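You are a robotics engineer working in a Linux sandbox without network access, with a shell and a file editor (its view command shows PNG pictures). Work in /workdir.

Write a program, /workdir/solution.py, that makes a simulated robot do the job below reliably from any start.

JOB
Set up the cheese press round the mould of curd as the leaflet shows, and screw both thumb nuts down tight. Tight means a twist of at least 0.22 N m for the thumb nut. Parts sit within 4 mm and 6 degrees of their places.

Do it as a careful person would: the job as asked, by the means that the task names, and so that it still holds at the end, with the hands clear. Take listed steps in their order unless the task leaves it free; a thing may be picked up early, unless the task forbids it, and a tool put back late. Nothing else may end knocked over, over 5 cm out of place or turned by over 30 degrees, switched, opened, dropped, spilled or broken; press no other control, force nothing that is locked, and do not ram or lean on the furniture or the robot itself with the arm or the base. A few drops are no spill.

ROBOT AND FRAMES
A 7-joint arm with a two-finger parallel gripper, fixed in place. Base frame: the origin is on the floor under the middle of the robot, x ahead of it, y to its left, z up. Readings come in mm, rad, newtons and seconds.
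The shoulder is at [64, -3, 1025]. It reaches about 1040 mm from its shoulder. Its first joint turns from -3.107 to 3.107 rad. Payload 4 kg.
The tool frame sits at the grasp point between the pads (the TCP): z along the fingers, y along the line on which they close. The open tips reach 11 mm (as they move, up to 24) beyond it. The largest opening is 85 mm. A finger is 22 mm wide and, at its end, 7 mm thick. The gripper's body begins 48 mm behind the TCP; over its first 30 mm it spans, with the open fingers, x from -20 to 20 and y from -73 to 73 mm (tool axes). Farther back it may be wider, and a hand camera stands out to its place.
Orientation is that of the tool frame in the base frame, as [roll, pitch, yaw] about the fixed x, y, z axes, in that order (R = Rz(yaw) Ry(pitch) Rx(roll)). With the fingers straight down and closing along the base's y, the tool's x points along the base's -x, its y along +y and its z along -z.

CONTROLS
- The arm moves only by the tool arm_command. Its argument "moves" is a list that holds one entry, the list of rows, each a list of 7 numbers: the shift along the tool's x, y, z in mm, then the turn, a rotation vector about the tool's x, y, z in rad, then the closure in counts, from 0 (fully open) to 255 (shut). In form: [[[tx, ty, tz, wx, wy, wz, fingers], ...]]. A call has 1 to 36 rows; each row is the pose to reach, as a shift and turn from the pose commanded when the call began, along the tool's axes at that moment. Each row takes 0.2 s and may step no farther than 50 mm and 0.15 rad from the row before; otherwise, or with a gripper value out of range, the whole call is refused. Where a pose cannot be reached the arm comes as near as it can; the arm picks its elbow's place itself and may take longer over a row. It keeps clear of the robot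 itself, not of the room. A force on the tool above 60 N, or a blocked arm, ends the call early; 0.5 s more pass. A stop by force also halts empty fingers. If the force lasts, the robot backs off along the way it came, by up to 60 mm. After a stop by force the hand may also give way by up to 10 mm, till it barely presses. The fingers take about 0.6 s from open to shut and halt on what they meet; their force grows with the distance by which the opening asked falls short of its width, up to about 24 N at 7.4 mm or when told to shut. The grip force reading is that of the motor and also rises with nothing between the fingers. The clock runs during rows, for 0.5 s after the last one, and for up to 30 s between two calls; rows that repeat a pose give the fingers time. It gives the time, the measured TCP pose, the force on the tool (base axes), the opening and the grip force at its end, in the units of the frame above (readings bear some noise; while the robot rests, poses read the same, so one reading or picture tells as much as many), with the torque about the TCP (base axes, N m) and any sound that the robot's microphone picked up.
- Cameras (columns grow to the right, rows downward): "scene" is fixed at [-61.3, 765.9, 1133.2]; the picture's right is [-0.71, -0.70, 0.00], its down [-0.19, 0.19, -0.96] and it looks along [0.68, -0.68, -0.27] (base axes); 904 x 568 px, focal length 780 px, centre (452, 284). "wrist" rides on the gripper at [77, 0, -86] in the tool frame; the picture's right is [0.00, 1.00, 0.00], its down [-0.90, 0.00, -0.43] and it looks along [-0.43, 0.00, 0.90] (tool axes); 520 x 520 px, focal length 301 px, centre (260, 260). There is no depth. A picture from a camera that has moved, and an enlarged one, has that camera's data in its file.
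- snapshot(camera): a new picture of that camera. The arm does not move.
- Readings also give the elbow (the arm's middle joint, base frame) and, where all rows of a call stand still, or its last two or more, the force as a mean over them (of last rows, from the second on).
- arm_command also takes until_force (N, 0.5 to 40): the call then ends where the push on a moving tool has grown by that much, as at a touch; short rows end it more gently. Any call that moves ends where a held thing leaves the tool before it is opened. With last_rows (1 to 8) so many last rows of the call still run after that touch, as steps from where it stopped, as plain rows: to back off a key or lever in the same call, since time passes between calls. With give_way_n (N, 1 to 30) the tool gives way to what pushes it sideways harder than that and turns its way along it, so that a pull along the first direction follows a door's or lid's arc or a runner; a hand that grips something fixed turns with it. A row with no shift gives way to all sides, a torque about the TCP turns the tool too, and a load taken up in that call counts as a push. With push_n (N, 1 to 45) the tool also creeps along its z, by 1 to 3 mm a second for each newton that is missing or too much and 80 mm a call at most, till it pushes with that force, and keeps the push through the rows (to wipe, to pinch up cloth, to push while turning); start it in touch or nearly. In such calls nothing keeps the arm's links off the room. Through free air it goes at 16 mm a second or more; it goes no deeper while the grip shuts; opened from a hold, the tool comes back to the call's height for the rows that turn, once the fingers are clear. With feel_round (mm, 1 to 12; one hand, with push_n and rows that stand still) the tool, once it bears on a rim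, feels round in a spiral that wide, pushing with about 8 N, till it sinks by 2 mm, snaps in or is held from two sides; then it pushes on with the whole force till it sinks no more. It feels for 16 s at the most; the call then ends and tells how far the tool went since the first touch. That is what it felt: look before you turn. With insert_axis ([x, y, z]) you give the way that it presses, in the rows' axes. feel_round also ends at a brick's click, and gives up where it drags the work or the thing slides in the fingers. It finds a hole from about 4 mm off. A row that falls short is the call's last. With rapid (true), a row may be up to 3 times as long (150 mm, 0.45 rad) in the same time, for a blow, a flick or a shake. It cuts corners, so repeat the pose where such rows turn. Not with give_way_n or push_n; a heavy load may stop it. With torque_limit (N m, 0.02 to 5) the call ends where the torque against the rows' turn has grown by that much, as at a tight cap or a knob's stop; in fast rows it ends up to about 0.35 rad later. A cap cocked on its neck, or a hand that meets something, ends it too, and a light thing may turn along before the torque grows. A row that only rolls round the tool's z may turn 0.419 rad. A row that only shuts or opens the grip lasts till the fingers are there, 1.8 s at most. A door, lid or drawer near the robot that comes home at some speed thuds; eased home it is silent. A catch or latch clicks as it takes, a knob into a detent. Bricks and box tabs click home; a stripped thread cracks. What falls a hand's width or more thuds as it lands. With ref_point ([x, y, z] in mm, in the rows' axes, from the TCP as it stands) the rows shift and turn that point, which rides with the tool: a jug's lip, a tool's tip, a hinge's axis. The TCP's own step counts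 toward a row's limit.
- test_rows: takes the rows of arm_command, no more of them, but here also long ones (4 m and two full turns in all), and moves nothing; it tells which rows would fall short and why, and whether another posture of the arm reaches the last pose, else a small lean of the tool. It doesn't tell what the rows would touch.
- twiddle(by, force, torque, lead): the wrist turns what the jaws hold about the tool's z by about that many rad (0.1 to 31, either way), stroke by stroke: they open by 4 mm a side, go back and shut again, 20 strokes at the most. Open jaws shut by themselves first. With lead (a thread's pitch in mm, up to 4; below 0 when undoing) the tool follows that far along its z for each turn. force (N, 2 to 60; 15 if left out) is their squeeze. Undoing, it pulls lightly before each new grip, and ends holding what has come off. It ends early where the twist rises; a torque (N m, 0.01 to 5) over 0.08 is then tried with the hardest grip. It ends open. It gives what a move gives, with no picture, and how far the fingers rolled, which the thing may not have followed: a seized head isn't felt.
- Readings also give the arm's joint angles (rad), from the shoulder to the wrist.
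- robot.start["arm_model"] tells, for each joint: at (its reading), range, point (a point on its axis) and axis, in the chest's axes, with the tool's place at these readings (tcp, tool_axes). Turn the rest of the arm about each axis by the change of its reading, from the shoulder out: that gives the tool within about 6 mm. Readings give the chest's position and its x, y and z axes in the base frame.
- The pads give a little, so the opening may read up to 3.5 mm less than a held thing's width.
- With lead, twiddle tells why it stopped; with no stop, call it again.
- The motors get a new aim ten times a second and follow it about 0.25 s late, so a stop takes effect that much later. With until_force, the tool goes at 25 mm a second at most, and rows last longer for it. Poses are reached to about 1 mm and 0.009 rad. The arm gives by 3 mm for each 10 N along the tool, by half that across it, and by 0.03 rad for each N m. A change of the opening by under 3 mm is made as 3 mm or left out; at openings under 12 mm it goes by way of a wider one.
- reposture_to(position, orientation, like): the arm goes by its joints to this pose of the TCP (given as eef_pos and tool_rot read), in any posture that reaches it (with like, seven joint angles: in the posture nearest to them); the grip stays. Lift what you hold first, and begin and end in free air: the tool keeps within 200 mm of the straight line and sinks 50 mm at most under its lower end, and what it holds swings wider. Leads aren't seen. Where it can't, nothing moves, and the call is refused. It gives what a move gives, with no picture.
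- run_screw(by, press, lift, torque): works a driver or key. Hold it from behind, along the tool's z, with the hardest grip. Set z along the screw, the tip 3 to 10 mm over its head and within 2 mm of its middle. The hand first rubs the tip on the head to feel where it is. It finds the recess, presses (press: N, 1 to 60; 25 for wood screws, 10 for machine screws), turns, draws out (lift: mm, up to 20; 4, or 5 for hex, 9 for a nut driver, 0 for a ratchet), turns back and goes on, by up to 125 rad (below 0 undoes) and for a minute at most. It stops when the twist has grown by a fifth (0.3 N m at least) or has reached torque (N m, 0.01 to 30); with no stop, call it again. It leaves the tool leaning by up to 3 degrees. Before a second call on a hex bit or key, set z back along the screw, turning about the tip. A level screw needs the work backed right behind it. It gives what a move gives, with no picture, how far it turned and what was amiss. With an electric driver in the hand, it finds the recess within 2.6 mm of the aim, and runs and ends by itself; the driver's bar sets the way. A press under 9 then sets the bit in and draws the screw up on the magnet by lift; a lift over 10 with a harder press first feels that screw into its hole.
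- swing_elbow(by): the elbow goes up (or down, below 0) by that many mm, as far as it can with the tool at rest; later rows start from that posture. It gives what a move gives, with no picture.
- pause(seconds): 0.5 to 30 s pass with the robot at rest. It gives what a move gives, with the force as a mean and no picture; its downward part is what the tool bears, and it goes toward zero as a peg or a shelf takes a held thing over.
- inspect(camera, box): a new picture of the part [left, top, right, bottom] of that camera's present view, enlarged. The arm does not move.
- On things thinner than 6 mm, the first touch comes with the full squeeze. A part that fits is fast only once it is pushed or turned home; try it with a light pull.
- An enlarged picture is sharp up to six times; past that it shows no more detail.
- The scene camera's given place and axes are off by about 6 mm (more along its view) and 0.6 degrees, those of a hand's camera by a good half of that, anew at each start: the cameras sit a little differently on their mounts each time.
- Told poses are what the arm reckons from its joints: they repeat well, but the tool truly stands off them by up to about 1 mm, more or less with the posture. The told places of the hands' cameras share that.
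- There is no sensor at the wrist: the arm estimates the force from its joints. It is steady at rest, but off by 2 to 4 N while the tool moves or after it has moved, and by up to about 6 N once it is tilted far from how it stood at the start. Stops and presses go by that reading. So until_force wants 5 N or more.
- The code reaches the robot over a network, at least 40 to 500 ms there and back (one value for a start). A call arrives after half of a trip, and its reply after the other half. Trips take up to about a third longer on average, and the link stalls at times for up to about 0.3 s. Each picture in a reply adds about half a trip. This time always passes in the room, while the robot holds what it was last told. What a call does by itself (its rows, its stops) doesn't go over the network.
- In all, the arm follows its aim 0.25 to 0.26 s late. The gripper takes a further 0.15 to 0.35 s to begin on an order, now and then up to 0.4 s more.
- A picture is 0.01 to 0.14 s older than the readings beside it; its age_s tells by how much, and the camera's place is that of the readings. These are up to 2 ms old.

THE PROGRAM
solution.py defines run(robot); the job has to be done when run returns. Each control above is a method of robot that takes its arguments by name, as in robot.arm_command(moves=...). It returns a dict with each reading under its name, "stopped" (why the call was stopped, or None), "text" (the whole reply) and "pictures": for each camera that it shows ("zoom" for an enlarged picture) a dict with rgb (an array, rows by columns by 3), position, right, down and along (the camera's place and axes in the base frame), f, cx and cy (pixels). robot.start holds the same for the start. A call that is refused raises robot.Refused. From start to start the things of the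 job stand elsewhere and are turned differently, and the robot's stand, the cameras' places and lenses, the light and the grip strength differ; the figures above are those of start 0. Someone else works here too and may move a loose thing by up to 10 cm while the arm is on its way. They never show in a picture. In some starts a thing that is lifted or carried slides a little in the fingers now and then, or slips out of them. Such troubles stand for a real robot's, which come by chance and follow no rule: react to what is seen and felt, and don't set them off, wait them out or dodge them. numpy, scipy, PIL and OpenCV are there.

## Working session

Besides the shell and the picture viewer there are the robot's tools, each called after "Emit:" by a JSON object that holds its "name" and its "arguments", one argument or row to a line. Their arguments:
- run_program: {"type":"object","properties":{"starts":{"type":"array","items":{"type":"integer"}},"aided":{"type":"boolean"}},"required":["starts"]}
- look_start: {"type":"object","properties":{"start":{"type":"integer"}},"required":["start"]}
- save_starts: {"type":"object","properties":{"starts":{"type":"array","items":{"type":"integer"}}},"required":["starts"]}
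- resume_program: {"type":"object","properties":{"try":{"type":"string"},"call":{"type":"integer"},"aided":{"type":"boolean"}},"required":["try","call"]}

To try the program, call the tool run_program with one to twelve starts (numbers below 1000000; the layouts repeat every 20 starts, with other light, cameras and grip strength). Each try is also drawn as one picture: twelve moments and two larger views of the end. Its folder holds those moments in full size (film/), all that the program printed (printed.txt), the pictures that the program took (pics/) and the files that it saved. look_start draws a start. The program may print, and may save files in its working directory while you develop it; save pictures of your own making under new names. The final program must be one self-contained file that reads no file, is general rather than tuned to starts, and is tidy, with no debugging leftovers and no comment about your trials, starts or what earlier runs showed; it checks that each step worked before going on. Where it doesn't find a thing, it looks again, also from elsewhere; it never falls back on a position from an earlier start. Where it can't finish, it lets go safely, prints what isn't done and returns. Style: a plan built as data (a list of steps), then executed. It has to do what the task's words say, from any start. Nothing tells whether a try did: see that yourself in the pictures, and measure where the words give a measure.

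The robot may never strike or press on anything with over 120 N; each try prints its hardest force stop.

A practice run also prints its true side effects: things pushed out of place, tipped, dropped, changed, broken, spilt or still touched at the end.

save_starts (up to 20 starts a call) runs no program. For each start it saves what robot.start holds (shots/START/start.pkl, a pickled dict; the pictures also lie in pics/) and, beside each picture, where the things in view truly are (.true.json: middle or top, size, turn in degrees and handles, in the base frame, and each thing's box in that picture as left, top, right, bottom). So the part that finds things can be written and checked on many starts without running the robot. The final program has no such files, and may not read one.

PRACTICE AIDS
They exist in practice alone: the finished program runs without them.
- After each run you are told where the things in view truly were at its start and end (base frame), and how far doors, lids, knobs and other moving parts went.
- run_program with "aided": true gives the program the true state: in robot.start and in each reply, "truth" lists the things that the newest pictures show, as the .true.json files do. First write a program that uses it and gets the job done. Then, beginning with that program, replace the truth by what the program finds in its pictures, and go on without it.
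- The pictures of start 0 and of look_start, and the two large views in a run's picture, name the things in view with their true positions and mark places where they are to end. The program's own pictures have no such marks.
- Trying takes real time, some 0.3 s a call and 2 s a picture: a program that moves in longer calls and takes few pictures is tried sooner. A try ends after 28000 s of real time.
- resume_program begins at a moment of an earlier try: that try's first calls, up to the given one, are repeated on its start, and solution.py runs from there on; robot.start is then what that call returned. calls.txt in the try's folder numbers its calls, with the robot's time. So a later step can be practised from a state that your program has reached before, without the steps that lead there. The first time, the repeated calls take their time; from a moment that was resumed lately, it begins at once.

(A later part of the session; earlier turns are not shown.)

Emit:
{"name": "run_program", "arguments": {
  "starts": [52,53,54,55,56,57,58,59,60,61,62,63]
}}

```text
start 52: the program ran to its end; ended at 2177 s after 1083 calls; force stops 0; side effects: none; picture: runs/031_start52/film.png
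truly, at the start (base frame, mm): cheese press base middle [613.0, 117.0, 848.0], turned -83.0 degrees; gauge post middle [515.0, -160.0, 782.0], turned -105.0 degrees; whey pan middle [637.0, 318.0, 749.0], turned -86.0 degrees; cheese mould middle [487.0, 346.0, 776.0], turned -71.0 degrees; follower disc middle [631.0, -126.0, 753.0], turned 18.0 degrees; pusher block middle [462.0, -131.0, 760.0], turned -20.0 degrees; dark press bar middle [378.0, 27.0, 749.0], turned -85.0 degrees; pale top bar middle [448.0, 148.0, 748.0], turned 86.0 degrees; brass spring seat middle [547.0, -76.0, 745.0], turned -165.0 degrees; coil spring middle [447.0, -17.0, 758.0], turned 6.0 degrees; brass spring seat middle [657.0, -227.0, 745.0], turned -154.0 degrees; coil spring middle [515.0, -285.0, 758.0], turned 101.0 degrees; thumb nut middle [421.0, -240.0, 750.0], turned -72.0 degrees; thumb nut middle [446.0, -65.0, 750.0], turned -78.0 degrees; leaflet middle [838.0, 143.0, 873.0], turned -89.0 degrees
truly, at the end (base frame, mm): cheese press base middle [612.0, 115.0, 848.0], turned -84.0 degrees; gauge post middle [613.0, 115.0, 917.0], turned -83.0 degrees; whey pan middle [613.0, 115.0, 775.0], turned 160.0 degrees; cheese mould middle [612.0, 115.0, 806.0], turned -33.0 degrees; follower disc middle [613.0, 115.0, 832.0], turned 39.0 degrees; pusher block middle [613.0, 115.0, 847.0], turned 17.0 degrees; dark press bar middle [613.0, 116.0, 876.0], turned -84.0 degrees; pale top bar middle [612.0, 115.0, 939.0], turned 96.0 degrees; brass spring seat middle [622.0, 31.0, 890.0], turned 126.0 degrees; coil spring middle [623.0, 32.0, 913.0], turned 115.0 degrees; brass spring seat middle [604.0, 199.0, 890.0], turned 153.0 degrees; coil spring middle [604.0, 200.0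, 913.0], turned 164.0 degrees; thumb nut middle [421.0, -240.0, 750.0], turned -72.0 degrees; thumb nut middle [442.0, -65.0, 750.0], turned -90.0 degrees
truly, parts that move: green mailer right lid wing turns from 90 (shut) to 0 (open) degrees: 0 at the start, 0 to 0 on the way, 0 at the end
mould: the mould is not where it was seen
nut 1: the nut 1 does not go into its place
nut 1: the nut 1 does not go into its place
nut 1: the nut 1 does not go into its place
nut 1: the nut 1 does not go into its place
nut 1: the nut 1 does not go into its place
Not done: nut 1, nut 2, tightening of the nuts

start 53: the program ran to its end; ended at 2349 s after 1260 calls; force stops 0; side effects: none; picture: runs/031_start53/film.png
truly, at the start (base frame, mm): cheese press base middle [591.0, 245.0, 848.0], turned -79.0 degrees; gauge post middle [552.0, -85.0, 782.0], turned -105.0 degrees; whey pan middle [598.0, 537.0, 749.0], turned 157.0 degrees; cheese mould middle [426.0, 530.0, 776.0], turned -136.0 degrees; follower disc middle [502.0, 48.0, 753.0], turned 14.0 degrees; pusher block middle [705.0, 22.0, 760.0], turned 170.0 degrees; dark press bar middle [503.0, 414.0, 749.0], turned 179.0 degrees; pale top bar middle [415.0, 255.0, 748.0], turned -63.0 degrees; brass spring seat middle [597.0, 10.0, 745.0], turned 12.0 degrees; coil spring middle [642.0, 70.0, 758.0], turned -131.0 degrees; brass spring seat middle [650.0, -108.0, 745.0], turned 120.0 degrees; coil spring middle [432.0, -83.0, 758.0], turned -55.0 degrees; thumb nut middle [490.0, -42.0, 750.0], turned 70.0 degrees; thumb nut middle [401.0, 80.0, 750.0], turned 46.0 degrees; salve tin middle [780.0, -145.0, 749.0], turned 90.0 degrees
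truly, at the end (base frame, mm): cheese press base middle [592.0, 243.0, 848.0], turned -79.0 degrees; gauge post middle [592.0, 243.0, 917.0], turned -64.0 degrees; whey pan middle [591.0, 243.0, 775.0], turned 152.0 degrees; cheese mould middle [592.0, 243.0, 806.0], turned -94.0 degrees; pusher block middle [592.0, 244.0, 847.0], turned -152.0 degrees; dark press bar middle [592.0, 243.0, 876.0], turned -79.0 degrees; pale top bar middle [592.0, 244.0, 939.0], turned -78.0 degrees; brass spring seat middle [609.0, 160.0, 890.0], turned 98.0 degrees; coil spring middle [610.0, 161.0, 913.0], turned -116.0 degrees; brass spring seat middle [575.0, 327.0, 890.0], turned -154.0 degrees; coil spring middle [576.0, 327.0, 913.0], turned 7.0 degrees; thumb nut middle [490.0, -42.0, 750.0], turned 70.0 degrees; thumb nut middle [398.0, 78.0, 750.0], turned 58.0 degrees
truly, parts that move: green mailer tuck flap turns from 90 (shut) to 0 (open) degrees: -0 at the start, -0 to -0 on the way, -0 at the end; green mailer right lid wing turns from 90 (shut) to 0 (open) degrees: 0 at the start, 0 to 0 on the way, 0 at the end; green mailer right back ear turns from 90 (shut) to 0 (open) degrees: 0 at the start, 0 to 0 on the way, 0 at the end
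seat 1: the seat is not where it was seen
spring 1: the spring 1 does not go into its place
nut 1: the nut 1 does not go into its place
nut 1: the nut 1 does not go into its place
nut 1: the nut 1 does not go into its place
nut 1: the nut 1 does not go into its place
nut 1: the nut 1 does not go into its place
Not done: nut 1, nut 2, tightening of the nuts

start 54: the program ran to its end; ended at 1784 s after 810 calls; force stops 0; side effects: none; picture: runs/031_start54/film.png
truly, at the start (base frame, mm): cheese press base middle [723.0, 190.0, 848.0], turned -89.0 degrees; gauge post middle [628.0, 22.0, 782.0], turned -87.0 degrees; whey pan middle [721.0, 448.0, 749.0], turned 76.0 degrees; cheese mould middle [571.0, 376.0, 776.0], turned -104.0 degrees; follower disc middle [767.0, -24.0, 753.0], turned -78.0 degrees; pusher block middle [729.0, -169.0, 760.0], turned -123.0 degrees; dark press bar middle [463.0, 360.0, 749.0], turned -84.0 degrees; pale top bar middle [572.0, 164.0, 748.0], turned -90.0 degrees; brass spring seat middle [671.0, -149.0, 745.0], turned 87.0 degrees; coil spring middle [679.0, 12.0, 758.0], turned 74.0 degrees; brass spring seat middle [515.0, 212.0, 745.0], turned -76.0 degrees; coil spring middle [566.0, -4.0, 758.0], turned 85.0 degrees; thumb nut middle [577.0, -74.0, 750.0], turned -83.0 degrees; thumb nut middle [487.0, -34.0, 750.0], turned 149.0 degrees
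truly, at the end (base frame, mm): cheese press base middle [721.0, 192.0, 848.0], turned -88.0 degrees; gauge post middle [721.0, 192.0, 917.0], turned -71.0 degrees; whey pan middle [721.0, 192.0, 775.0], turned 33.0 degrees; cheese mould middle [720.0, 193.0, 805.0], turned -42.0 degrees; follower disc middle [721.0, 192.0, 831.0], turned -46.0 degrees; pusher block middle [720.0, 192.0, 846.0], turned -135.0 degrees; dark press bar middle [721.0, 192.0, 875.0], turned -88.0 degrees; pale top bar middle [721.0, 192.0, 938.0], turned -88.0 degrees; brass spring seat middle [717.0, 276.0, 888.0], turned 44.0 degrees; coil spring middle [725.0, 108.0, 912.0], turned 144.0 degrees; brass spring seat middle [725.0, 107.0, 890.0], turned -28.0 degrees; coil spring middle [716.0, 277.0, 911.0], turned 168.0 degrees; thumb nut middle [725.0, 107.0, 956.0], turned -66.0 degrees; thumb nut middle [718.0, 277.0, 955.0], turned -40.0 degrees
truly, parts that move: green mailer right lid wing turns from 90 (shut) to 0 (open) degrees: 0 at the start, 0 to 0 on the way, 0 at the end
nut 2: the nut 2 does not go into its place
The press is set up and both nuts are tight.

start 55: the program ran to its end; ended at 1750 s after 1055 calls; force stops 0; side effects: none; picture: runs/031_start55/film.png
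truly, at the start (base frame, mm): cheese press base middle [609.0, 292.0, 848.0], turned -87.0 degrees; gauge post middle [482.0, 1.0, 782.0], turned -97.0 degrees; whey pan middle [636.0, 511.0, 749.0], turned -101.0 degrees; cheese mould middle [439.0, 546.0, 776.0], turned 158.0 degrees; follower disc middle [630.0, 82.0, 753.0], turned -39.0 degrees; pusher block middle [804.0, 27.0, 760.0], turned -74.0 degrees; dark press bar middle [399.0, 308.0, 749.0], turned -92.0 degrees; pale top bar middle [470.0, 341.0, 748.0], turned -96.0 degrees; brass spring seat middle [335.0, 374.0, 745.0], turned -58.0 degrees; coil spring middle [476.0, 176.0, 758.0], turned 57.0 degrees; brass spring seat middle [569.0, -73.0, 745.0], turned 127.0 degrees; coil spring middle [420.0, 51.0, 758.0], turned -73.0 degrees; thumb nut middle [501.0, 127.0, 750.0], turned -174.0 degrees; thumb nut middle [399.0, -78.0, 750.0], turned 11.0 degrees; salve tin middle [780.0, -95.0, 749.0], turned 90.0 degrees; green mailer right lid wing middle [654.0, -292.0, 741.0], turned to 0.0 degrees (shut 90.0, open 0.0)
truly, at the end (base frame, mm): cheese press base middle [608.0, 287.0, 848.0], turned -87.0 degrees; gauge post middle [608.0, 287.0, 917.0], turned -64.0 degrees; whey pan middle [609.0, 287.0, 775.0], turned -113.0 degrees; cheese mould middle [609.0, 287.0, 806.0], turned -152.0 degrees; follower disc middle [609.0, 287.0, 832.0], turned -50.0 degrees; pusher block middle [609.0, 288.0, 847.0], turned -72.0 degrees; dark press bar middle [608.0, 287.0, 876.0], turned -87.0 degrees; pale top bar middle [609.0, 287.0, 939.0], turned -87.0 degrees; brass spring seat middle [604.0, 372.0, 890.0], turned -56.0 degrees; coil spring middle [614.0, 202.0, 913.0], turned 116.0 degrees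; brass spring seat middle [613.0, 202.0, 890.0], turned -78.0 degrees; coil spring middle [604.0, 373.0, 913.0], turned -129.0 degrees; thumb nut middle [504.0, 128.0, 750.0], turned -164.0 degrees; thumb nut middle [399.0, -78.0, 750.0], turned 11.0 degrees
truly, parts that move: green mailer right lid wing turns from 90 (shut) to 0 (open) degrees: 0 at the start, 0 to 0 on the way, 0 at the end; green mailer tuck flap turns from 90 (shut) to 0 (open) degrees: -0 at the start, -0 to -0 on the way, -0 at the end; green mailer right back ear turns from 90 (shut) to 0 (open) degrees: 0 at the start, 0 to 0 on the way, 0 at the end
nut 1: the nut 1 does not go into its place
nut 1: the nut 1 does not go into its place
nut 1: the nut 1 does not go into its place
nut 1: the nut 1 does not go into its place
nut 1: the nut 1 does not go into its place
Not done: nut 1, nut 2, tightening of the nuts

start 56: the program ran to its end; ended at 1770 s after 1038 calls; force stops 0; side effects: none; picture: runs/031_start56/film.png
truly, at the start (base frame, mm): cheese press base middle [590.0, 200.0, 848.0], turned -90.0 degrees; gauge post middle [575.0, -114.0, 782.0], turned -66.0 degrees; whey pan middle [609.0, 430.0, 749.0], turned 33.0 degrees; cheese mould middle [426.0, 488.0, 776.0], turned -92.0 degrees; follower disc middle [678.0, -26.0, 753.0], turned -84.0 degrees; pusher block middle [765.0, -118.0, 760.0], turned 150.0 degrees; dark press bar middle [378.0, 206.0, 749.0], turned -92.0 degrees; pale top bar middle [450.0, 298.0, 748.0], turned -95.0 degrees; brass spring seat middle [570.0, 42.0, 745.0], turned 104.0 degrees; coil spring middle [451.0, 136.0, 758.0], turned -104.0 degrees; brass spring seat middle [474.0, 17.0, 745.0], turned 2.0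 degrees; coil spring middle [434.0, -122.0, 758.0], turned 85.0 degrees; thumb nut middle [402.0, 25.0, 750.0], turned 122.0 degrees; thumb nut middle [422.0, -192.0, 750.0], turned -164.0 degrees
truly, at the end (base frame, mm): cheese press base middle [590.0, 196.0, 848.0], turned -90.0 degrees; gauge post middle [591.0, 197.0, 917.0], turned -35.0 degrees; whey pan middle [591.0, 197.0, 775.0], turned 108.0 degrees; cheese mould middle [591.0, 197.0, 806.0], turned -63.0 degrees; follower disc middle [590.0, 197.0, 832.0], turned -83.0 degrees; pusher block middle [591.0, 197.0, 847.0], turned -180.0 degrees; dark press bar middle [591.0, 197.0, 876.0], turned 90.0 degrees; pale top bar middle [591.0, 197.0, 939.0], turned -90.0 degrees; brass spring seat middle [591.0, 112.0, 890.0], turned 150.0 degrees; coil spring middle [592.0, 112.0, 913.0], turned -147.0 degrees; brass spring seat middle [590.0, 282.0, 890.0], turned 107.0 degrees; coil spring middle [591.0, 282.0, 913.0], turned 136.0 degrees; thumb nut middle [399.0, 28.0, 750.0], turned 127.0 degrees; thumb nut middle [422.0, -192.0, 750.0], turned -164.0 degrees
truly, parts that move: green mailer tuck flap turns from 90 (shut) to 0 (open) degrees: -0 at the start, -0 to -0 on the way, -0 at the end; green mailer right lid wing turns from 90 (shut) to 0 (open) degrees: 0 at the start, 0 to 0 on the way, 0 at the end; green mailer right back ear turns from 90 (shut) to 0 (open) degrees: 0 at the start, 0 to 0 on the way, 0 at the end; green mailer right inner wall turns from 90 (shut) to 0 (open) degrees: 0 at the start, 0 to 0 on the way, 0 at the end
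nut 1: the nut 1 does not go into its place
nut 1: the nut 1 does not go into its place
nut 1: the nut 1 does not go into its place
nut 1: the nut 1 does not go into its place
nut 1: the nut 1 does not go into its place
Not done: nut 1, nut 2, tightening of the nuts

start 57: the program ran to its end; ended at 456 s after 278 calls; force stops 0; side effects: none; picture: runs/031_start57/film.png
truly, at the start (base frame, mm): cheese press base middle [703.0, 93.0, 848.0], turned -87.0 degrees; gauge post middle [581.0, -232.0, 782.0], turned -89.0 degrees; whey pan middle [811.0, 342.0, 749.0], turned -21.0 degrees; cheese mould middle [546.0, 349.0, 776.0], turned 68.0 degrees; follower disc middle [761.0, -86.0, 753.0], turned -97.0 degrees; pusher block middle [629.0, -103.0, 760.0], turned -140.0 degrees; dark press bar middle [490.0, 105.0, 749.0], turned -98.0 degrees; pale top bar middle [575.0, 77.0, 748.0], turned -85.0 degrees; brass spring seat middle [690.0, 307.0, 745.0], turned 42.0 degrees; coil spring middle [812.0, -255.0, 758.0], turned -156.0 degrees; brass spring seat middle [490.0, -275.0, 745.0], turned 163.0 degrees; coil spring middle [689.0, -295.0, 758.0], turned 71.0 degrees; thumb nut middle [559.0, -70.0, 750.0], turned -167.0 degrees; thumb nut middle [488.0, -96.0, 750.0], turned -111.0 degrees
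truly, at the end (base frame, mm): cheese press base middle [703.0, 93.0, 848.0], turned -87.0 degrees; gauge post middle [581.0, -232.0, 782.0], turned -89.0 degrees; whey pan middle [704.0, 93.0, 775.0], turned 20.0 degrees; cheese mould middle [549.0, 256.0, 785.0], turned 3.0 degrees; follower disc middle [761.0, -86.0, 753.0], turned -97.0 degrees; pusher block middle [629.0, -103.0, 760.0], turned -140.0 degrees; dark press bar middle [490.0, 105.0, 749.0], turned -98.0 degrees; pale top bar middle [575.0, 77.0, 748.0], turned -85.0 degrees; brass spring seat middle [690.0, 307.0, 745.0], turned 42.0 degrees; coil spring middle [812.0, -255.0, 758.0], turned -156.0 degrees; brass spring seat middle [490.0, -275.0, 745.0], turned 163.0 degrees; coil spring middle [689.0, -295.0, 758.0], turned 71.0 degrees; thumb nut middle [559.0, -70.0, 750.0], turned -167.0 degrees; thumb nut middle [488.0, -96.0, 750.0], turned -111.0 degrees
truly, parts that move: green mailer right lid wing turns from 90 (shut) to 0 (open) degrees: 0 at the start, 0 to 0 on the way, 0 at the end
mould: the part slipped out of the fingers
mould: the mould was not found
mould: the mould was not found
mould: the mould was not found
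mould: the mould was not found
Not done: mould, follower, block, dark bar, post, seat 1, seat 2, spring 1, spring 2, pale bar, nut 1, nut 2, tightening of the nuts

start 58: the program ran to its end; ended at 1939 s after 1112 calls; force stops 0; side effects: none; picture: runs/031_start58/film.png
truly, at the start (base frame, mm): cheese press base middle [597.0, 286.0, 848.0], turned -91.0 degrees; gauge post middle [661.0, 86.0, 782.0], turned -86.0 degrees; whey pan middle [620.0, 509.0, 749.0], turned -109.0 degrees; cheese mould middle [413.0, 484.0, 776.0], turned -135.0 degrees; follower disc middle [406.0, -34.0, 753.0], turned -17.0 degrees; pusher block middle [699.0, -6.0, 760.0], turned 38.0 degrees; dark press bar middle [386.0, 263.0, 749.0], turned -90.0 degrees; pale top bar middle [465.0, 282.0, 748.0], turned -98.0 degrees; brass spring seat middle [545.0, 119.0, 745.0], turned -13.0 degrees; coil spring middle [518.0, -36.0, 758.0], turned 157.0 degrees; brass spring seat middle [559.0, -102.0, 745.0], turned -77.0 degrees; coil spring middle [619.0, -38.0, 758.0], turned -145.0 degrees; thumb nut middle [602.0, 87.0, 750.0], turned -67.0 degrees; thumb nut middle [497.0, 53.0, 750.0], turned -33.0 degrees
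truly, at the end (base frame, mm): cheese press base middle [596.0, 282.0, 848.0], turned -91.0 degrees; gauge post middle [597.0, 283.0, 917.0], turned -74.0 degrees; whey pan middle [597.0, 282.0, 775.0], turned -126.0 degrees; cheese mould middle [597.0, 282.0, 806.0], turned -105.0 degrees; follower disc middle [597.0, 282.0, 832.0], turned -17.0 degrees; pusher block middle [597.0, 283.0, 847.0], turned 12.0 degrees; dark press bar middle [597.0, 283.0, 876.0], turned -91.0 degrees; pale top bar middle [597.0, 282.0, 939.0], turned -91.0 degrees; brass spring seat middle [595.0, 197.0, 890.0], turned -31.0 degrees; coil spring middle [599.0, 368.0, 913.0], turned -102.0 degrees; brass spring seat middle [599.0, 367.0, 890.0], turned 26.0 degrees; coil spring middle [596.0, 198.0, 913.0], turned -119.0 degrees; thumb nut middle [598.0, 88.0, 750.0], turned -75.0 degrees; thumb nut middle [497.0, 53.0, 750.0], turned -33.0 degrees; salve tin middle [781.0, -96.0, 749.0], turned 91.0 degrees
truly, parts that move: green mailer tuck flap turns from 90 (shut) to 0 (open) degrees: -0 at the start, -0 to -0 on the way, -0 at the end; green mailer right lid wing turns from 90 (shut) to 0 (open) degrees: 0 at the start, 0 to 0 on the way, 0 at the end; green mailer right back ear turns from 90 (shut) to 0 (open) degrees: 0 at the start, 0 to 0 on the way, 0 at the end; green mailer right inner wall turns from 90 (shut) to 0 (open) degrees: 0 at the start, 0 to 0 on the way, 0 at the end; green mailer lid turns from 90 (shut) to 0 (open) degrees: -0 at the start, -0 to -0 on the way, -0 at the end
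block: the part slipped out of the fingers
nut 1: the nut 1 does not go into its place
nut 1: the nut 1 does not go into its place
nut 1: the nut 1 does not go into its place
nut 1: the nut 1 does not go into its place
nut 1: the nut 1 does not go into its place
Not done: nut 1, nut 2, tightening of the nuts

start 59: the program ran to its end; ended at 2696 s after 1609 calls; force stops 0; side effects: none; picture: runs/031_start59/film.png
truly, at the start (base frame, mm): cheese press base middle [674.0, 75.0, 848.0], turned -90.0 degrees; gauge post middle [550.0, -129.0, 782.0], turned -121.0 degrees; whey pan middle [682.0, 289.0, 749.0], turned 147.0 degrees; cheese mould middle [497.0, 332.0, 776.0], turned -178.0 degrees; follower disc middle [762.0, -101.0, 753.0], turned -93.0 degrees; pusher block middle [842.0, -196.0, 760.0], turned 173.0 degrees; dark press bar middle [478.0, 120.0, 749.0], turned -87.0 degrees; pale top bar middle [542.0, 105.0, 748.0], turned -94.0 degrees; brass spring seat middle [761.0, -192.0, 745.0], turned -136.0 degrees; coil spring middle [586.0, -260.0, 758.0], turned 53.0 degrees; brass spring seat middle [610.0, -156.0, 745.0], turned 121.0 degrees; coil spring middle [753.0, -241.0, 758.0], turned 108.0 degrees; thumb nut middle [542.0, -203.0, 750.0], turned 78.0 degrees; thumb nut middle [697.0, -317.0, 750.0], turned 94.0 degrees
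truly, at the end (base frame, mm): cheese press base middle [675.0, 74.0, 848.0], turned -89.0 degrees; gauge post middle [676.0, 75.0, 917.0], turned -105.0 degrees; whey pan middle [677.0, 74.0, 775.0], turned 13.0 degrees; cheese mould middle [677.0, 74.0, 806.0], turned -133.0 degrees; follower disc middle [677.0, 74.0, 832.0], turned -63.0 degrees; pusher block middle [677.0, 74.0, 847.0], turned 175.0 degrees; dark press bar middle [676.0, 75.0, 876.0], turned -89.0 degrees; pale top bar middle [676.0, 75.0, 939.0], turned -89.0 degrees; brass spring seat middle [676.0, 159.0, 890.0], turned -95.0 degrees; coil spring middle [676.0, 161.0, 913.0], turned 111.0 degrees; brass spring seat middle [677.0, -10.0, 890.0], turned 45.0 degrees; coil spring middle [678.0, -10.0, 913.0], turned 149.0 degrees; thumb nut middle [676.0, -11.0, 964.0], turned 105.0 degrees; thumb nut middle [751.0, -298.0, 750.0], turned 105.0 degrees; salve tin middle [880.0, -295.0, 749.0], turned 90.0 degrees; green mailer right lid wing middle [754.0, -493.0, 741.0], turned to 0.0 degrees (shut 90.0, open 0.0)
truly, parts that move: green mailer right lid wing turns from 90 (shut) to 0 (open) degrees: 0 at the start, 0 to 0 on the way, 0 at the end
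pan: the part slipped out of the fingers
seat 2: the part slipped out of the fingers
nut 1: the nut 1 does not go into its place
nut 1: the nut 1 does not go into its place
nut 1: the nut 1 does not go into its place
nut 2: the place of the nut is not where it was seen
nut 2: the nut 2 does not go into its place
nut 2: the arm stopped: out of reach
nut 2: the nut is not where it was seen
nut 2: the nut 2 does not go into its place
Not done: nut 2, tightening of the nuts

start 60: the program ran to its end; ended at 1725 s after 1080 calls; force stops 0; side effects: none; picture: runs/031_start60/film.png
truly, at the start (base frame, mm): cheese press base middle [619.0, 179.0, 848.0], turned -90.0 degrees; gauge post middle [573.0, -189.0, 782.0], turned -105.0 degrees; whey pan middle [656.0, 408.0, 749.0], turned 170.0 degrees; cheese mould middle [485.0, 371.0, 776.0], turned 168.0 degrees; follower disc middle [653.0, -59.0, 753.0], turned 46.0 degrees; pusher block middle [495.0, -157.0, 760.0], turned 106.0 degrees; dark press bar middle [438.0, 156.0, 749.0], turned -96.0 degrees; pale top bar middle [507.0, 129.0, 748.0], turned -90.0 degrees; brass spring seat middle [437.0, -72.0, 745.0], turned 82.0 degrees; coil spring middle [725.0, 26.0, 758.0], turned 30.0 degrees; brass spring seat middle [558.0, -101.0, 745.0], turned -103.0 degrees; coil spring middle [487.0, -73.0, 758.0], turned 9.0 degrees; thumb nut middle [721.0, -165.0, 750.0], turned -151.0 degrees; thumb nut middle [502.0, -242.0, 750.0], turned -138.0 degrees; leaflet middle [476.0, -565.0, 873.0], turned 90.0 degrees; green mailer right lid wing middle [704.0, -442.0, 741.0], turned to 0.0 degrees (shut 90.0, open 0.0)
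truly, at the end (base frame, mm): cheese press base middle [618.0, 175.0, 848.0], turned -90.0 degrees; gauge post middle [619.0, 175.0, 917.0], turned -75.0 degrees; whey pan middle [620.0, 176.0, 775.0], turned -99.0 degrees; cheese mould middle [620.0, 175.0, 806.0], turned -148.0 degrees; follower disc middle [619.0, 175.0, 832.0], turned 46.0 degrees; pusher block middle [620.0, 175.0, 847.0], turned 91.0 degrees; dark press bar middle [619.0, 175.0, 876.0], turned -90.0 degrees; pale top bar middle [619.0, 176.0, 939.0], turned -90.0 degrees; brass spring seat middle [619.0, 260.0, 890.0], turned -174.0 degrees; coil spring middle [618.0, 91.0, 913.0], turned 78.0 degrees; brass spring seat middle [618.0, 90.0, 890.0], turned 166.0 degrees; coil spring middle [620.0, 261.0, 913.0], turned 51.0 degrees; thumb nut middle [707.0, -163.0, 750.0], turned -150.0 degrees; thumb nut middle [502.0, -242.0, 750.0], turned -138.0 degrees; salve tin middle [830.0, -245.0, 749.0], turned 90.0 degrees
truly, parts that move: green mailer right lid wing turns from 90 (shut) to 0 (open) degrees: 0 at the start, 0 to 0 on the way, 0 at the end
nut 1: the nut 1 does not go into its place
nut 1: the nut 1 does not go into its place
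nut 1: the nut 1 does not go into its place
nut 1: the nut 1 does not go into its place
nut 1: the nut 1 does not go into its place
Not done: nut 1, nut 2, tightening of the nuts

start 61: the program ran to its end; ended at 1889 s after 1038 calls; force stops 0; side effects: none; picture: runs/031_start61/film.png
truly, at the start (base frame, mm): cheese press base middle [649.0, 269.0, 848.0], turned -101.0 degrees; gauge post middle [514.0, 47.0, 782.0], turned -116.0 degrees; whey pan middle [695.0, 535.0, 749.0], turned 170.0 degrees; cheese mould middle [493.0, 556.0, 776.0], turned -16.0 degrees; follower disc middle [751.0, 3.0, 753.0], turned 93.0 degrees; pusher block middle [576.0, -133.0, 760.0], turned 146.0 degrees; dark press bar middle [448.0, 327.0, 749.0], turned -93.0 degrees; pale top bar middle [516.0, 247.0, 748.0], turned -88.0 degrees; brass spring seat middle [850.0, -26.0, 745.0], turned -32.0 degrees; coil spring middle [743.0, 93.0, 758.0], turned 95.0 degrees; brass spring seat middle [460.0, 52.0, 745.0], turned -12.0 degrees; coil spring middle [407.0, 164.0, 758.0], turned 62.0 degrees; thumb nut middle [502.0, -45.0, 750.0], turned 101.0 degrees; thumb nut middle [583.0, 63.0, 750.0], turned 73.0 degrees
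truly, at the end (base frame, mm): cheese press base middle [647.0, 267.0, 848.0], turned -102.0 degrees; gauge post middle [648.0, 268.0, 917.0], turned -98.0 degrees; whey pan middle [648.0, 266.0, 775.0], turned 167.0 degrees; cheese mould middle [647.0, 266.0, 806.0], turned -28.0 degrees; follower disc middle [648.0, 266.0, 832.0], turned 82.0 degrees; pusher block middle [648.0, 266.0, 847.0], turned 164.0 degrees; dark press bar middle [648.0, 267.0, 876.0], turned -102.0 degrees; pale top bar middle [648.0, 267.0, 939.0], turned -102.0 degrees; brass spring seat middle [665.0, 350.0, 890.0], turned -89.0 degrees; coil spring middle [631.0, 184.0, 913.0], turned 130.0 degrees; brass spring seat middle [630.0, 184.0, 890.0], turned -71.0 degrees; coil spring middle [666.0, 351.0, 913.0], turned -10.0 degrees; thumb nut middle [502.0, -45.0, 750.0], turned 101.0 degrees; thumb nut middle [579.0, 62.0, 750.0], turned 75.0 degrees
truly, parts that move: green mailer tuck flap turns from 90 (shut) to 0 (open) degrees: -0 at the start, -0 to -0 on the way, -0 at the end; green mailer right lid wing turns from 90 (shut) to 0 (open) degrees: 0 at the start, 0 to 0 on the way, 0 at the end; green mailer right back ear turns from 90 (shut) to 0 (open) degrees: 0 at the start, 0 to 0 on the way, 0 at the end
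nut 1: the nut 1 does not go into its place
nut 1: the nut 1 does not go into its place
nut 1: the nut 1 does not go into its place
nut 1: the nut 1 does not go into its place
nut 1: the nut 1 does not go into its place
Not done: nut 1, nut 2, tightening of the nuts

start 62: the program ran to its end; ended at 2416 s after 1232 calls; force stops 0; side effects: none; picture: runs/031_start62/film.png
truly, at the start (base frame, mm): cheese press base middle [579.0, 103.0, 848.0], turned -89.0 degrees; gauge post middle [542.0, -239.0, 782.0], turned -110.0 degrees; whey pan middle [621.0, 370.0, 749.0], turned -90.0 degrees; cheese mould middle [431.0, 316.0, 776.0], turned -114.0 degrees; follower disc middle [574.0, -124.0, 753.0], turned -166.0 degrees; pusher block middle [679.0, -165.0, 760.0], turned 4.0 degrees; dark press bar middle [388.0, 112.0, 749.0], turned -92.0 degrees; pale top bar middle [462.0, 100.0, 748.0], turned -90.0 degrees; brass spring seat middle [439.0, -162.0, 745.0], turned -165.0 degrees; coil spring middle [610.0, 276.0, 758.0], turned 179.0 degrees; brass spring seat middle [418.0, -48.0, 745.0], turned -5.0 degrees; coil spring middle [604.0, -301.0, 758.0], turned -175.0 degrees; thumb nut middle [366.0, -113.0, 750.0], turned 124.0 degrees; thumb nut middle [517.0, -296.0, 750.0], turned -30.0 degrees; leaflet middle [838.0, 21.0, 873.0], turned -86.0 degrees
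truly, at the end (base frame, mm): cheese press base middle [579.0, 102.0, 848.0], turned -89.0 degrees; gauge post middle [579.0, 102.0, 917.0], turned -64.0 degrees; whey pan middle [580.0, 102.0, 775.0], turned -46.0 degrees; cheese mould middle [581.0, 103.0, 806.0], turned -69.0 degrees; follower disc middle [582.0, 103.0, 832.0], turned -150.0 degrees; pusher block middle [581.0, 103.0, 847.0], turned -55.0 degrees; dark press bar middle [580.0, 103.0, 876.0], turned 91.0 degrees; pale top bar middle [580.0, 102.0, 939.0], turned -89.0 degrees; brass spring seat middle [579.0, 188.0, 890.0], turned -45.0 degrees; coil spring middle [581.0, 17.0, 913.0], turned 123.0 degrees; brass spring seat middle [581.0, 18.0, 890.0], turned -35.0 degrees; coil spring middle [579.0, 188.0, 913.0], turned -127.0 degrees; thumb nut middle [580.0, 17.0, 964.0], turned 136.0 degrees; thumb nut middle [583.0, -297.0, 750.0], turned -30.0 degrees; salve tin middle [780.0, -295.0, 749.0], turned 90.0 degrees; green mailer right lid wing middle [654.0, -493.0, 741.0], turned to 0.0 degrees (shut 90.0, open 0.0)
truly, parts that move: green mailer right lid wing turns from 90 (shut) to 0 (open) degrees: 0 at the start, 0 to 0 on the way, 0 at the end
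spring 2: the spring 2 does not go into its place
nut 1: the nut 1 does not go into its place
nut 2: the place of the nut is not where it was seen
nut 2: the nut 2 does not go into its place
nut 2: the place of the nut is not where it was seen
nut 2: the nut is not where it was seen
nut 2: the place of the nut is not where it was seen
Not done: nut 2, tightening of the nuts

start 63: the program ran to its end; ended at 1871 s after 1072 calls; force stops 0; side effects: none; picture: runs/031_start63/film.png
truly, at the start (base frame, mm): cheese press base middle [672.0, 154.0, 848.0], turned -89.0 degrees; gauge post middle [705.0, -135.0, 782.0], turned -56.0 degrees; whey pan middle [681.0, 423.0, 749.0], turned 69.0 degrees; cheese mould middle [492.0, 331.0, 776.0], turned -19.0 degrees; follower disc middle [708.0, -39.0, 753.0], turned 69.0 degrees; pusher block middle [617.0, -210.0, 760.0], turned -103.0 degrees; dark press bar middle [433.0, 123.0, 749.0], turned -94.0 degrees; pale top bar middle [553.0, 152.0, 748.0], turned -90.0 degrees; brass spring seat middle [452.0, -119.0, 745.0], turned -106.0 degrees; coil spring middle [580.0, -64.0, 758.0], turned -160.0 degrees; brass spring seat middle [535.0, -135.0, 745.0], turned 65.0 degrees; coil spring middle [409.0, -43.0, 758.0], turned -59.0 degrees; thumb nut middle [545.0, -13.0, 750.0], turned -171.0 degrees; thumb nut middle [761.0, -170.0, 750.0], turned 94.0 degrees
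truly, at the end (base frame, mm): cheese press base middle [672.0, 154.0, 848.0], turned -89.0 degrees; gauge post middle [672.0, 155.0, 917.0], turned -24.0 degrees; whey pan middle [672.0, 155.0, 775.0], turned -169.0 degrees; cheese mould middle [673.0, 155.0, 806.0], turned 29.0 degrees; follower disc middle [673.0, 155.0, 832.0], turned 101.0 degrees; pusher block middle [673.0, 155.0, 847.0], turned -87.0 degrees; dark press bar middle [672.0, 155.0, 876.0], turned -89.0 degrees; pale top bar middle [673.0, 155.0, 939.0], turned -89.0 degrees; brass spring seat middle [670.0, 240.0, 890.0], turned -179.0 degrees; coil spring middle [675.0, 70.0, 913.0], turned -116.0 degrees; brass spring seat middle [675.0, 70.0, 890.0], turned 7.0 degrees; coil spring middle [671.0, 240.0, 913.0], turned 58.0 degrees; thumb nut middle [674.0, 69.0, 964.0], turned -163.0 degrees; thumb nut middle [859.0, -143.0, 758.0], turned -45.0 degrees; leaflet middle [908.0, 170.0, 873.0], turned -96.0 degrees; salve tin middle [830.0, -245.0, 749.0], turned 90.0 degrees
truly, parts that move: green mailer right lid wing turns from 90 (shut) to 0 (open) degrees: 0 at the start, 0 to 0 on the way, 0 at the end
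spring 2: the spring is not where it was seen
nut 2: the nut 2 does not go into its place
nut 2: the arm stopped: out of reach
nut 2: the nut 2 does not go into its place
nut 2: the part slipped out of the fingers
nut 2: the nut could not be stood up
Not done: nut 2, tightening of the nuts
```

```bash
cd /workdir; grep -n "== nut 1" -A34 runs/031_start56/log.txt | head -50 | cut -c1-170; echo; grep "nut 1" runs/031_start56/joints.txt | sed -n 8,30p | awk '{ $1=$1; print }' | sed -E 's/\] \[[^]]*\] \[/] F[/' | cut -c1-110
```

```text
122:[ 600.4 c362] == nut 1
123-[ 600.4 c362]   grip lean -0.1 roll -0.1 tipped 0 at [402.5  25.9]
124-[ 607.9 c367]   fit#80 confirm nut moved [-0.1 -0.1  0.0] deg [0.0 0.0 0.0] 0.81/0.47/0.57 
125-[ 613.9 c371]   fit#81 confirm nut moved [ 0.1 -0.1  0.0] deg [0.0 0.0 0.0] 0.75/0.59/0.55 
126-[ 623.6 c378]   fit#82 measure_hold nut moved [-0.0 -1.0 -1.2] deg [ 0.0  1.7 -0.0] 0.70/0.67/0.52 
127-[ 623.6 c378]   lobes moved [-0.4  0.0  0.4]
128-[ 623.6 c378]   fit#83 measure_goal base moved [ 0.3 -0.3  0.0] deg [0.0 0.0 0.0] 0.00/0.00/0.00 0.44/0.42/0.08 
129-[ 623.6 c378]   fit#84 measure_goal rod moved [-0.2 -0.1  0.0] deg [0.0 0.0 0.0] 0.46/0.41/0.08 
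130-[ 626.3 c380]   stop stopped in row 13: the force on the tool changed by as much as was ask [592.0, 114.8, 985.9] F [2.2, 1.2, 1.5] w 36.0
131-[ 637.0 c385]   fit#85 measure_hold nut moved [ 0.4  0.3 -0.7] deg [ 0.0  1.3 -0.0] 0.71/0.68/0.52 
132-[ 637.0 c385]   lobes moved [-0.3  0.1  0.4]
133-[ 637.0 c385]   fit#86 measure_goal base moved [-0.6 -0.2  0.0] deg [0.0 0.0 0.0] 0.00/0.00/0.00 0.51/0.43/0.08 
134-[ 637.0 c385]   fit#87 measure_goal rod moved [0.0 0.0 0.0] deg [0.0 0.0 0.0] 0.51/0.43/0.08 
135-[ 639.7 c387]   stop stopped in row 13: the force on the tool changed by as much as was ask [592.3, 114.9, 985.8] F [1.4, 0.8, 1.1] w 36.0
136-[ 650.5 c392]   fit#88 measure_hold nut moved [ 0.8  0.1 -0.4] deg [ 0.0  1.2 -0.0] 0.68/0.70/0.52 
137-[ 650.5 c392]   lobes moved [-0.5  0.0  0.4]
138-[ 650.5 c392]   fit#89 measure_goal base moved [-0.2  0.1  0.0] deg [0.0 0.0 0.0] 0.00/0.00/0.00 0.46/0.47/0.07 
139-[ 650.5 c392]   fit#90 measure_goal rod moved [-0.0 -0.0  0.0] deg [0.0 0.0 0.0] 0.46/0.47/0.07 
140-[ 653.2 c394]   stop stopped in row 13: the force on the tool changed by as much as was ask [592.6, 115.0, 985.6] F [1.1, 0.2, 2.0] w 36.0
141-[ 663.5 c399]   fit#91 measure_hold nut moved [0.3 0.5 0.6] deg [-0.0  0.8  0.0] 0.64/0.73/0.53 
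142-[ 663.5 c399]   lobes moved [-0.6  0.0  0.6]
143-[ 663.5 c399]   fit#92 measure_goal base moved [ 0.2 -0.3  0.0] deg [0.0 0.0 0.0] 0.00/0.00/0.00 0.45/0.46/0.07 
144-[ 663.5 c399]   fit#93 measure_goal rod moved [-0.1  0.0  0.0] deg [0.0 0.0 0.0] 0.47/0.46/0.07 
145-[ 678.0 c407]   fit#94 measure_hold nut moved [ 1.2 -0.5 -1.0] deg [-0.1  1.5 -0.0] 0.66/0.70/0.53 
146-[ 678.0 c407]   lobes moved [-0.3  0.0  0.1]
147-[ 678.0 c407]   fit#95 measure_goal base moved [-0.2  0.0  0.0] deg [0.0 0.0 0.0] 0.00/0.00/0.00 0.52/0.46/0.07 
148-[ 678.0 c407]   fit#96 measure_goal rod moved [0.1 0.0 0.0] deg [0.0 0.0 0.0] 0.50/0.46/0.07 
149-[ 680.7 c409]   stop stopped in row 12: the force on the tool changed by as much as was ask [591.0, 114.7, 989.0] F [-0.7, 1.2, 1.6] w 36.0
150-[ 683.7 c409]   BLOCKED
151-[ 690.1 c414]   fit#97 measure_hold nut moved [-0.3  0.2  0.2] deg [0.0 0.3 0.0] 0.65/0.72/0.53 
152-[ 690.1 c414]   lobes moved [-0.2 -0.1  0.1]
153-[ 690.1 c414]   fit#98 measure_goal base moved [-0.1 -0.1  0.0] deg [0.0 0.0 0.0] 0.00/0.00/0.00 0.48/0.46/0.07 
154-[ 690.1 c414]   fit#99 measure_goal rod moved [-0.0 -0.0  0.0] deg [0.0 0.0 0.0] 0.48/0.46/0.07 
155-[ 692.9 c416]   stop stopped in row 13: the force on the tool changed by as much as was ask [593.0, 114.4, 985.9] F [1.2, 1.9, 1.1] w 36.0
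156-[ 703.5 c421]   fit#100 measure_hold nut moved [0.2 0.6 0.6] deg [ 0.1  0.6 -0.0] 0.63/0.72/0.53 
--
191:[ 828.8 c498] == nut 1
192-[ 828.8 c498]   grip lean -0.1 roll -0.1 tipped 0 at [401.3  26.5]
193-[ 837.8 c503]   fit#118 confirm nut moved [ 0.6 -0.4  0.0] deg [0.0 0.0 0.0] 0.82/0.53/0.57 
194-[ 843.8 c507]   fit#119 confirm nut moved [-0.2  0.0  0.0] deg [0.0 0.0 0.0] 0.75/0.55/0.55 
195-[ 853.6 c514]   fit#120 measure_hold nut moved [ 1.0 -0.9 -1.1] deg [-0.1  1.1  0.0] 0.63/0.75/0.52 
196-[ 853.6 c514]   lobes moved [-0.1  0.2  0.3]
197-[ 853.6 c514]   fit#121 measure_goal base moved [ 0.4 -0.6  0.0] deg [0.0 0.0 0.0] 0.00/0.00/0.00 0.50/0.43/0.08 
198-[ 853.6 c514]   fit#122 measure_goal rod moved [-0.1 -0.0  0.0] deg [0.0 0.0 0.0] 0.53/0.42/0.08 
199-[ 856.3 c516]   stop stopped in row 13: the force on the tool changed by as much as was ask [593.2, 113.9, 986.0] F [0.4, -0.1, 1.3] w 36.0
200-[ 866.7 c521]   fit#123 measure_hold nut moved [-0.4  0.2  0.8] deg [0.1 1.1 0.0] 0.64/0.74/0.53 
201-[ 866.7 c521]   lobes moved [-0.1  0.1 -0.0]
202-[ 866.7 c521]   fit#124 measure_goal base moved [ 0.3 -0.2  0.0] deg [0.0 0.0 0.0] 0.00/0.00/0.00 0.49/0.42/0.07 
203-[ 866.7 c521]   fit#125 measure_goal rod moved [-0.4 -0.1  0.0] deg [0.0 0.0 0.0] 0.57/0.43/0.07 
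204-[ 869.4 c523]   stop stopped in row 13: the force on the tool changed by as much as was ask [593.6, 113.7, 986.0] F [0.9, 1.6, 0.8] w 36.0

372 arm_command nut 1 [403.8, 25.7, 772.3] F[-0.1, 0.1, 0.6] 36.0
373 arm_command nut 1 [403.8, 25.7, 772.3] F[-0.1, 0.2, 0.6] 36.0
374 arm_command nut 1 [404.2, 26.1, 780.2] F[0.5, 0.7, 0.1] 36.0
375 arm_command nut 1 [403.7, 25.6, 1025.7] F[1.0, 1.0, 0.0] 36.0
376 arm_command nut 1 [572.2, 116.2, 1024.7] F[0.3, 1.7, 0.6] 36.0
377 arm_command nut 1 [571.7, 116.2, 1024.7] F[0.5, 1.3, 0.6] 36.0
379 arm_command nut 1 [592.5, 115.1, 997.3] F[1.2, 0.9, 0.9] 36.0
380 arm_command nut 1 [592.0, 114.8, 985.9] F[2.2, 1.2, 1.5] 36.0
381 arm_command nut 1 [591.5, 115.4, 999.0] F[0.5, 1.6, -0.6] 36.0
382 arm_command nut 1 [591.9, 115.7, 1023.8] F[0.8, 1.9, -0.5] 36.0
383 arm_command nut 1 [571.6, 114.8, 1024.4] F[1.6, 0.6, 0.5] 36.0
384 arm_command nut 1 [571.5, 114.7, 1024.5] F[1.5, 0.4, 0.0] 36.0
386 arm_command nut 1 [591.9, 114.9, 997.8] F[0.1, 0.8, 0.4] 36.0
387 arm_command nut 1 [592.3, 114.9, 985.8] F[1.4, 0.8, 1.1] 36.0
388 arm_command nut 1 [591.6, 115.1, 999.1] F[1.2, 0.9, -0.7] 36.0
389 arm_command nut 1 [591.3, 114.9, 1024.4] F[0.9, 0.8, 1.3] 36.0
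390 arm_command nut 1 [571.4, 115.4, 1024.3] F[0.4, 0.6, 0.3] 36.0
391 arm_command nut 1 [571.7, 115.2, 1024.0] F[0.8, 0.6, 0.3] 36.0
393 arm_command nut 1 [592.4, 115.9, 996.2] F[0.7, -0.1, 0.8] 36.0
394 arm_command nut 1 [592.6, 115.0, 985.6] F[1.1, 0.2, 2.0] 36.0
395 arm_command nut 1 [592.5, 116.1, 998.5] F[1.1, 0.1, 0.5] 36.0
396 arm_command nut 1 [592.4, 115.7, 1023.5] F[-0.3, 1.2, 0.3] 36.0
397 arm_command nut 1 [572.4, 115.4, 1024.5] F[1.4, 1.3, 0.7] 36.0
```

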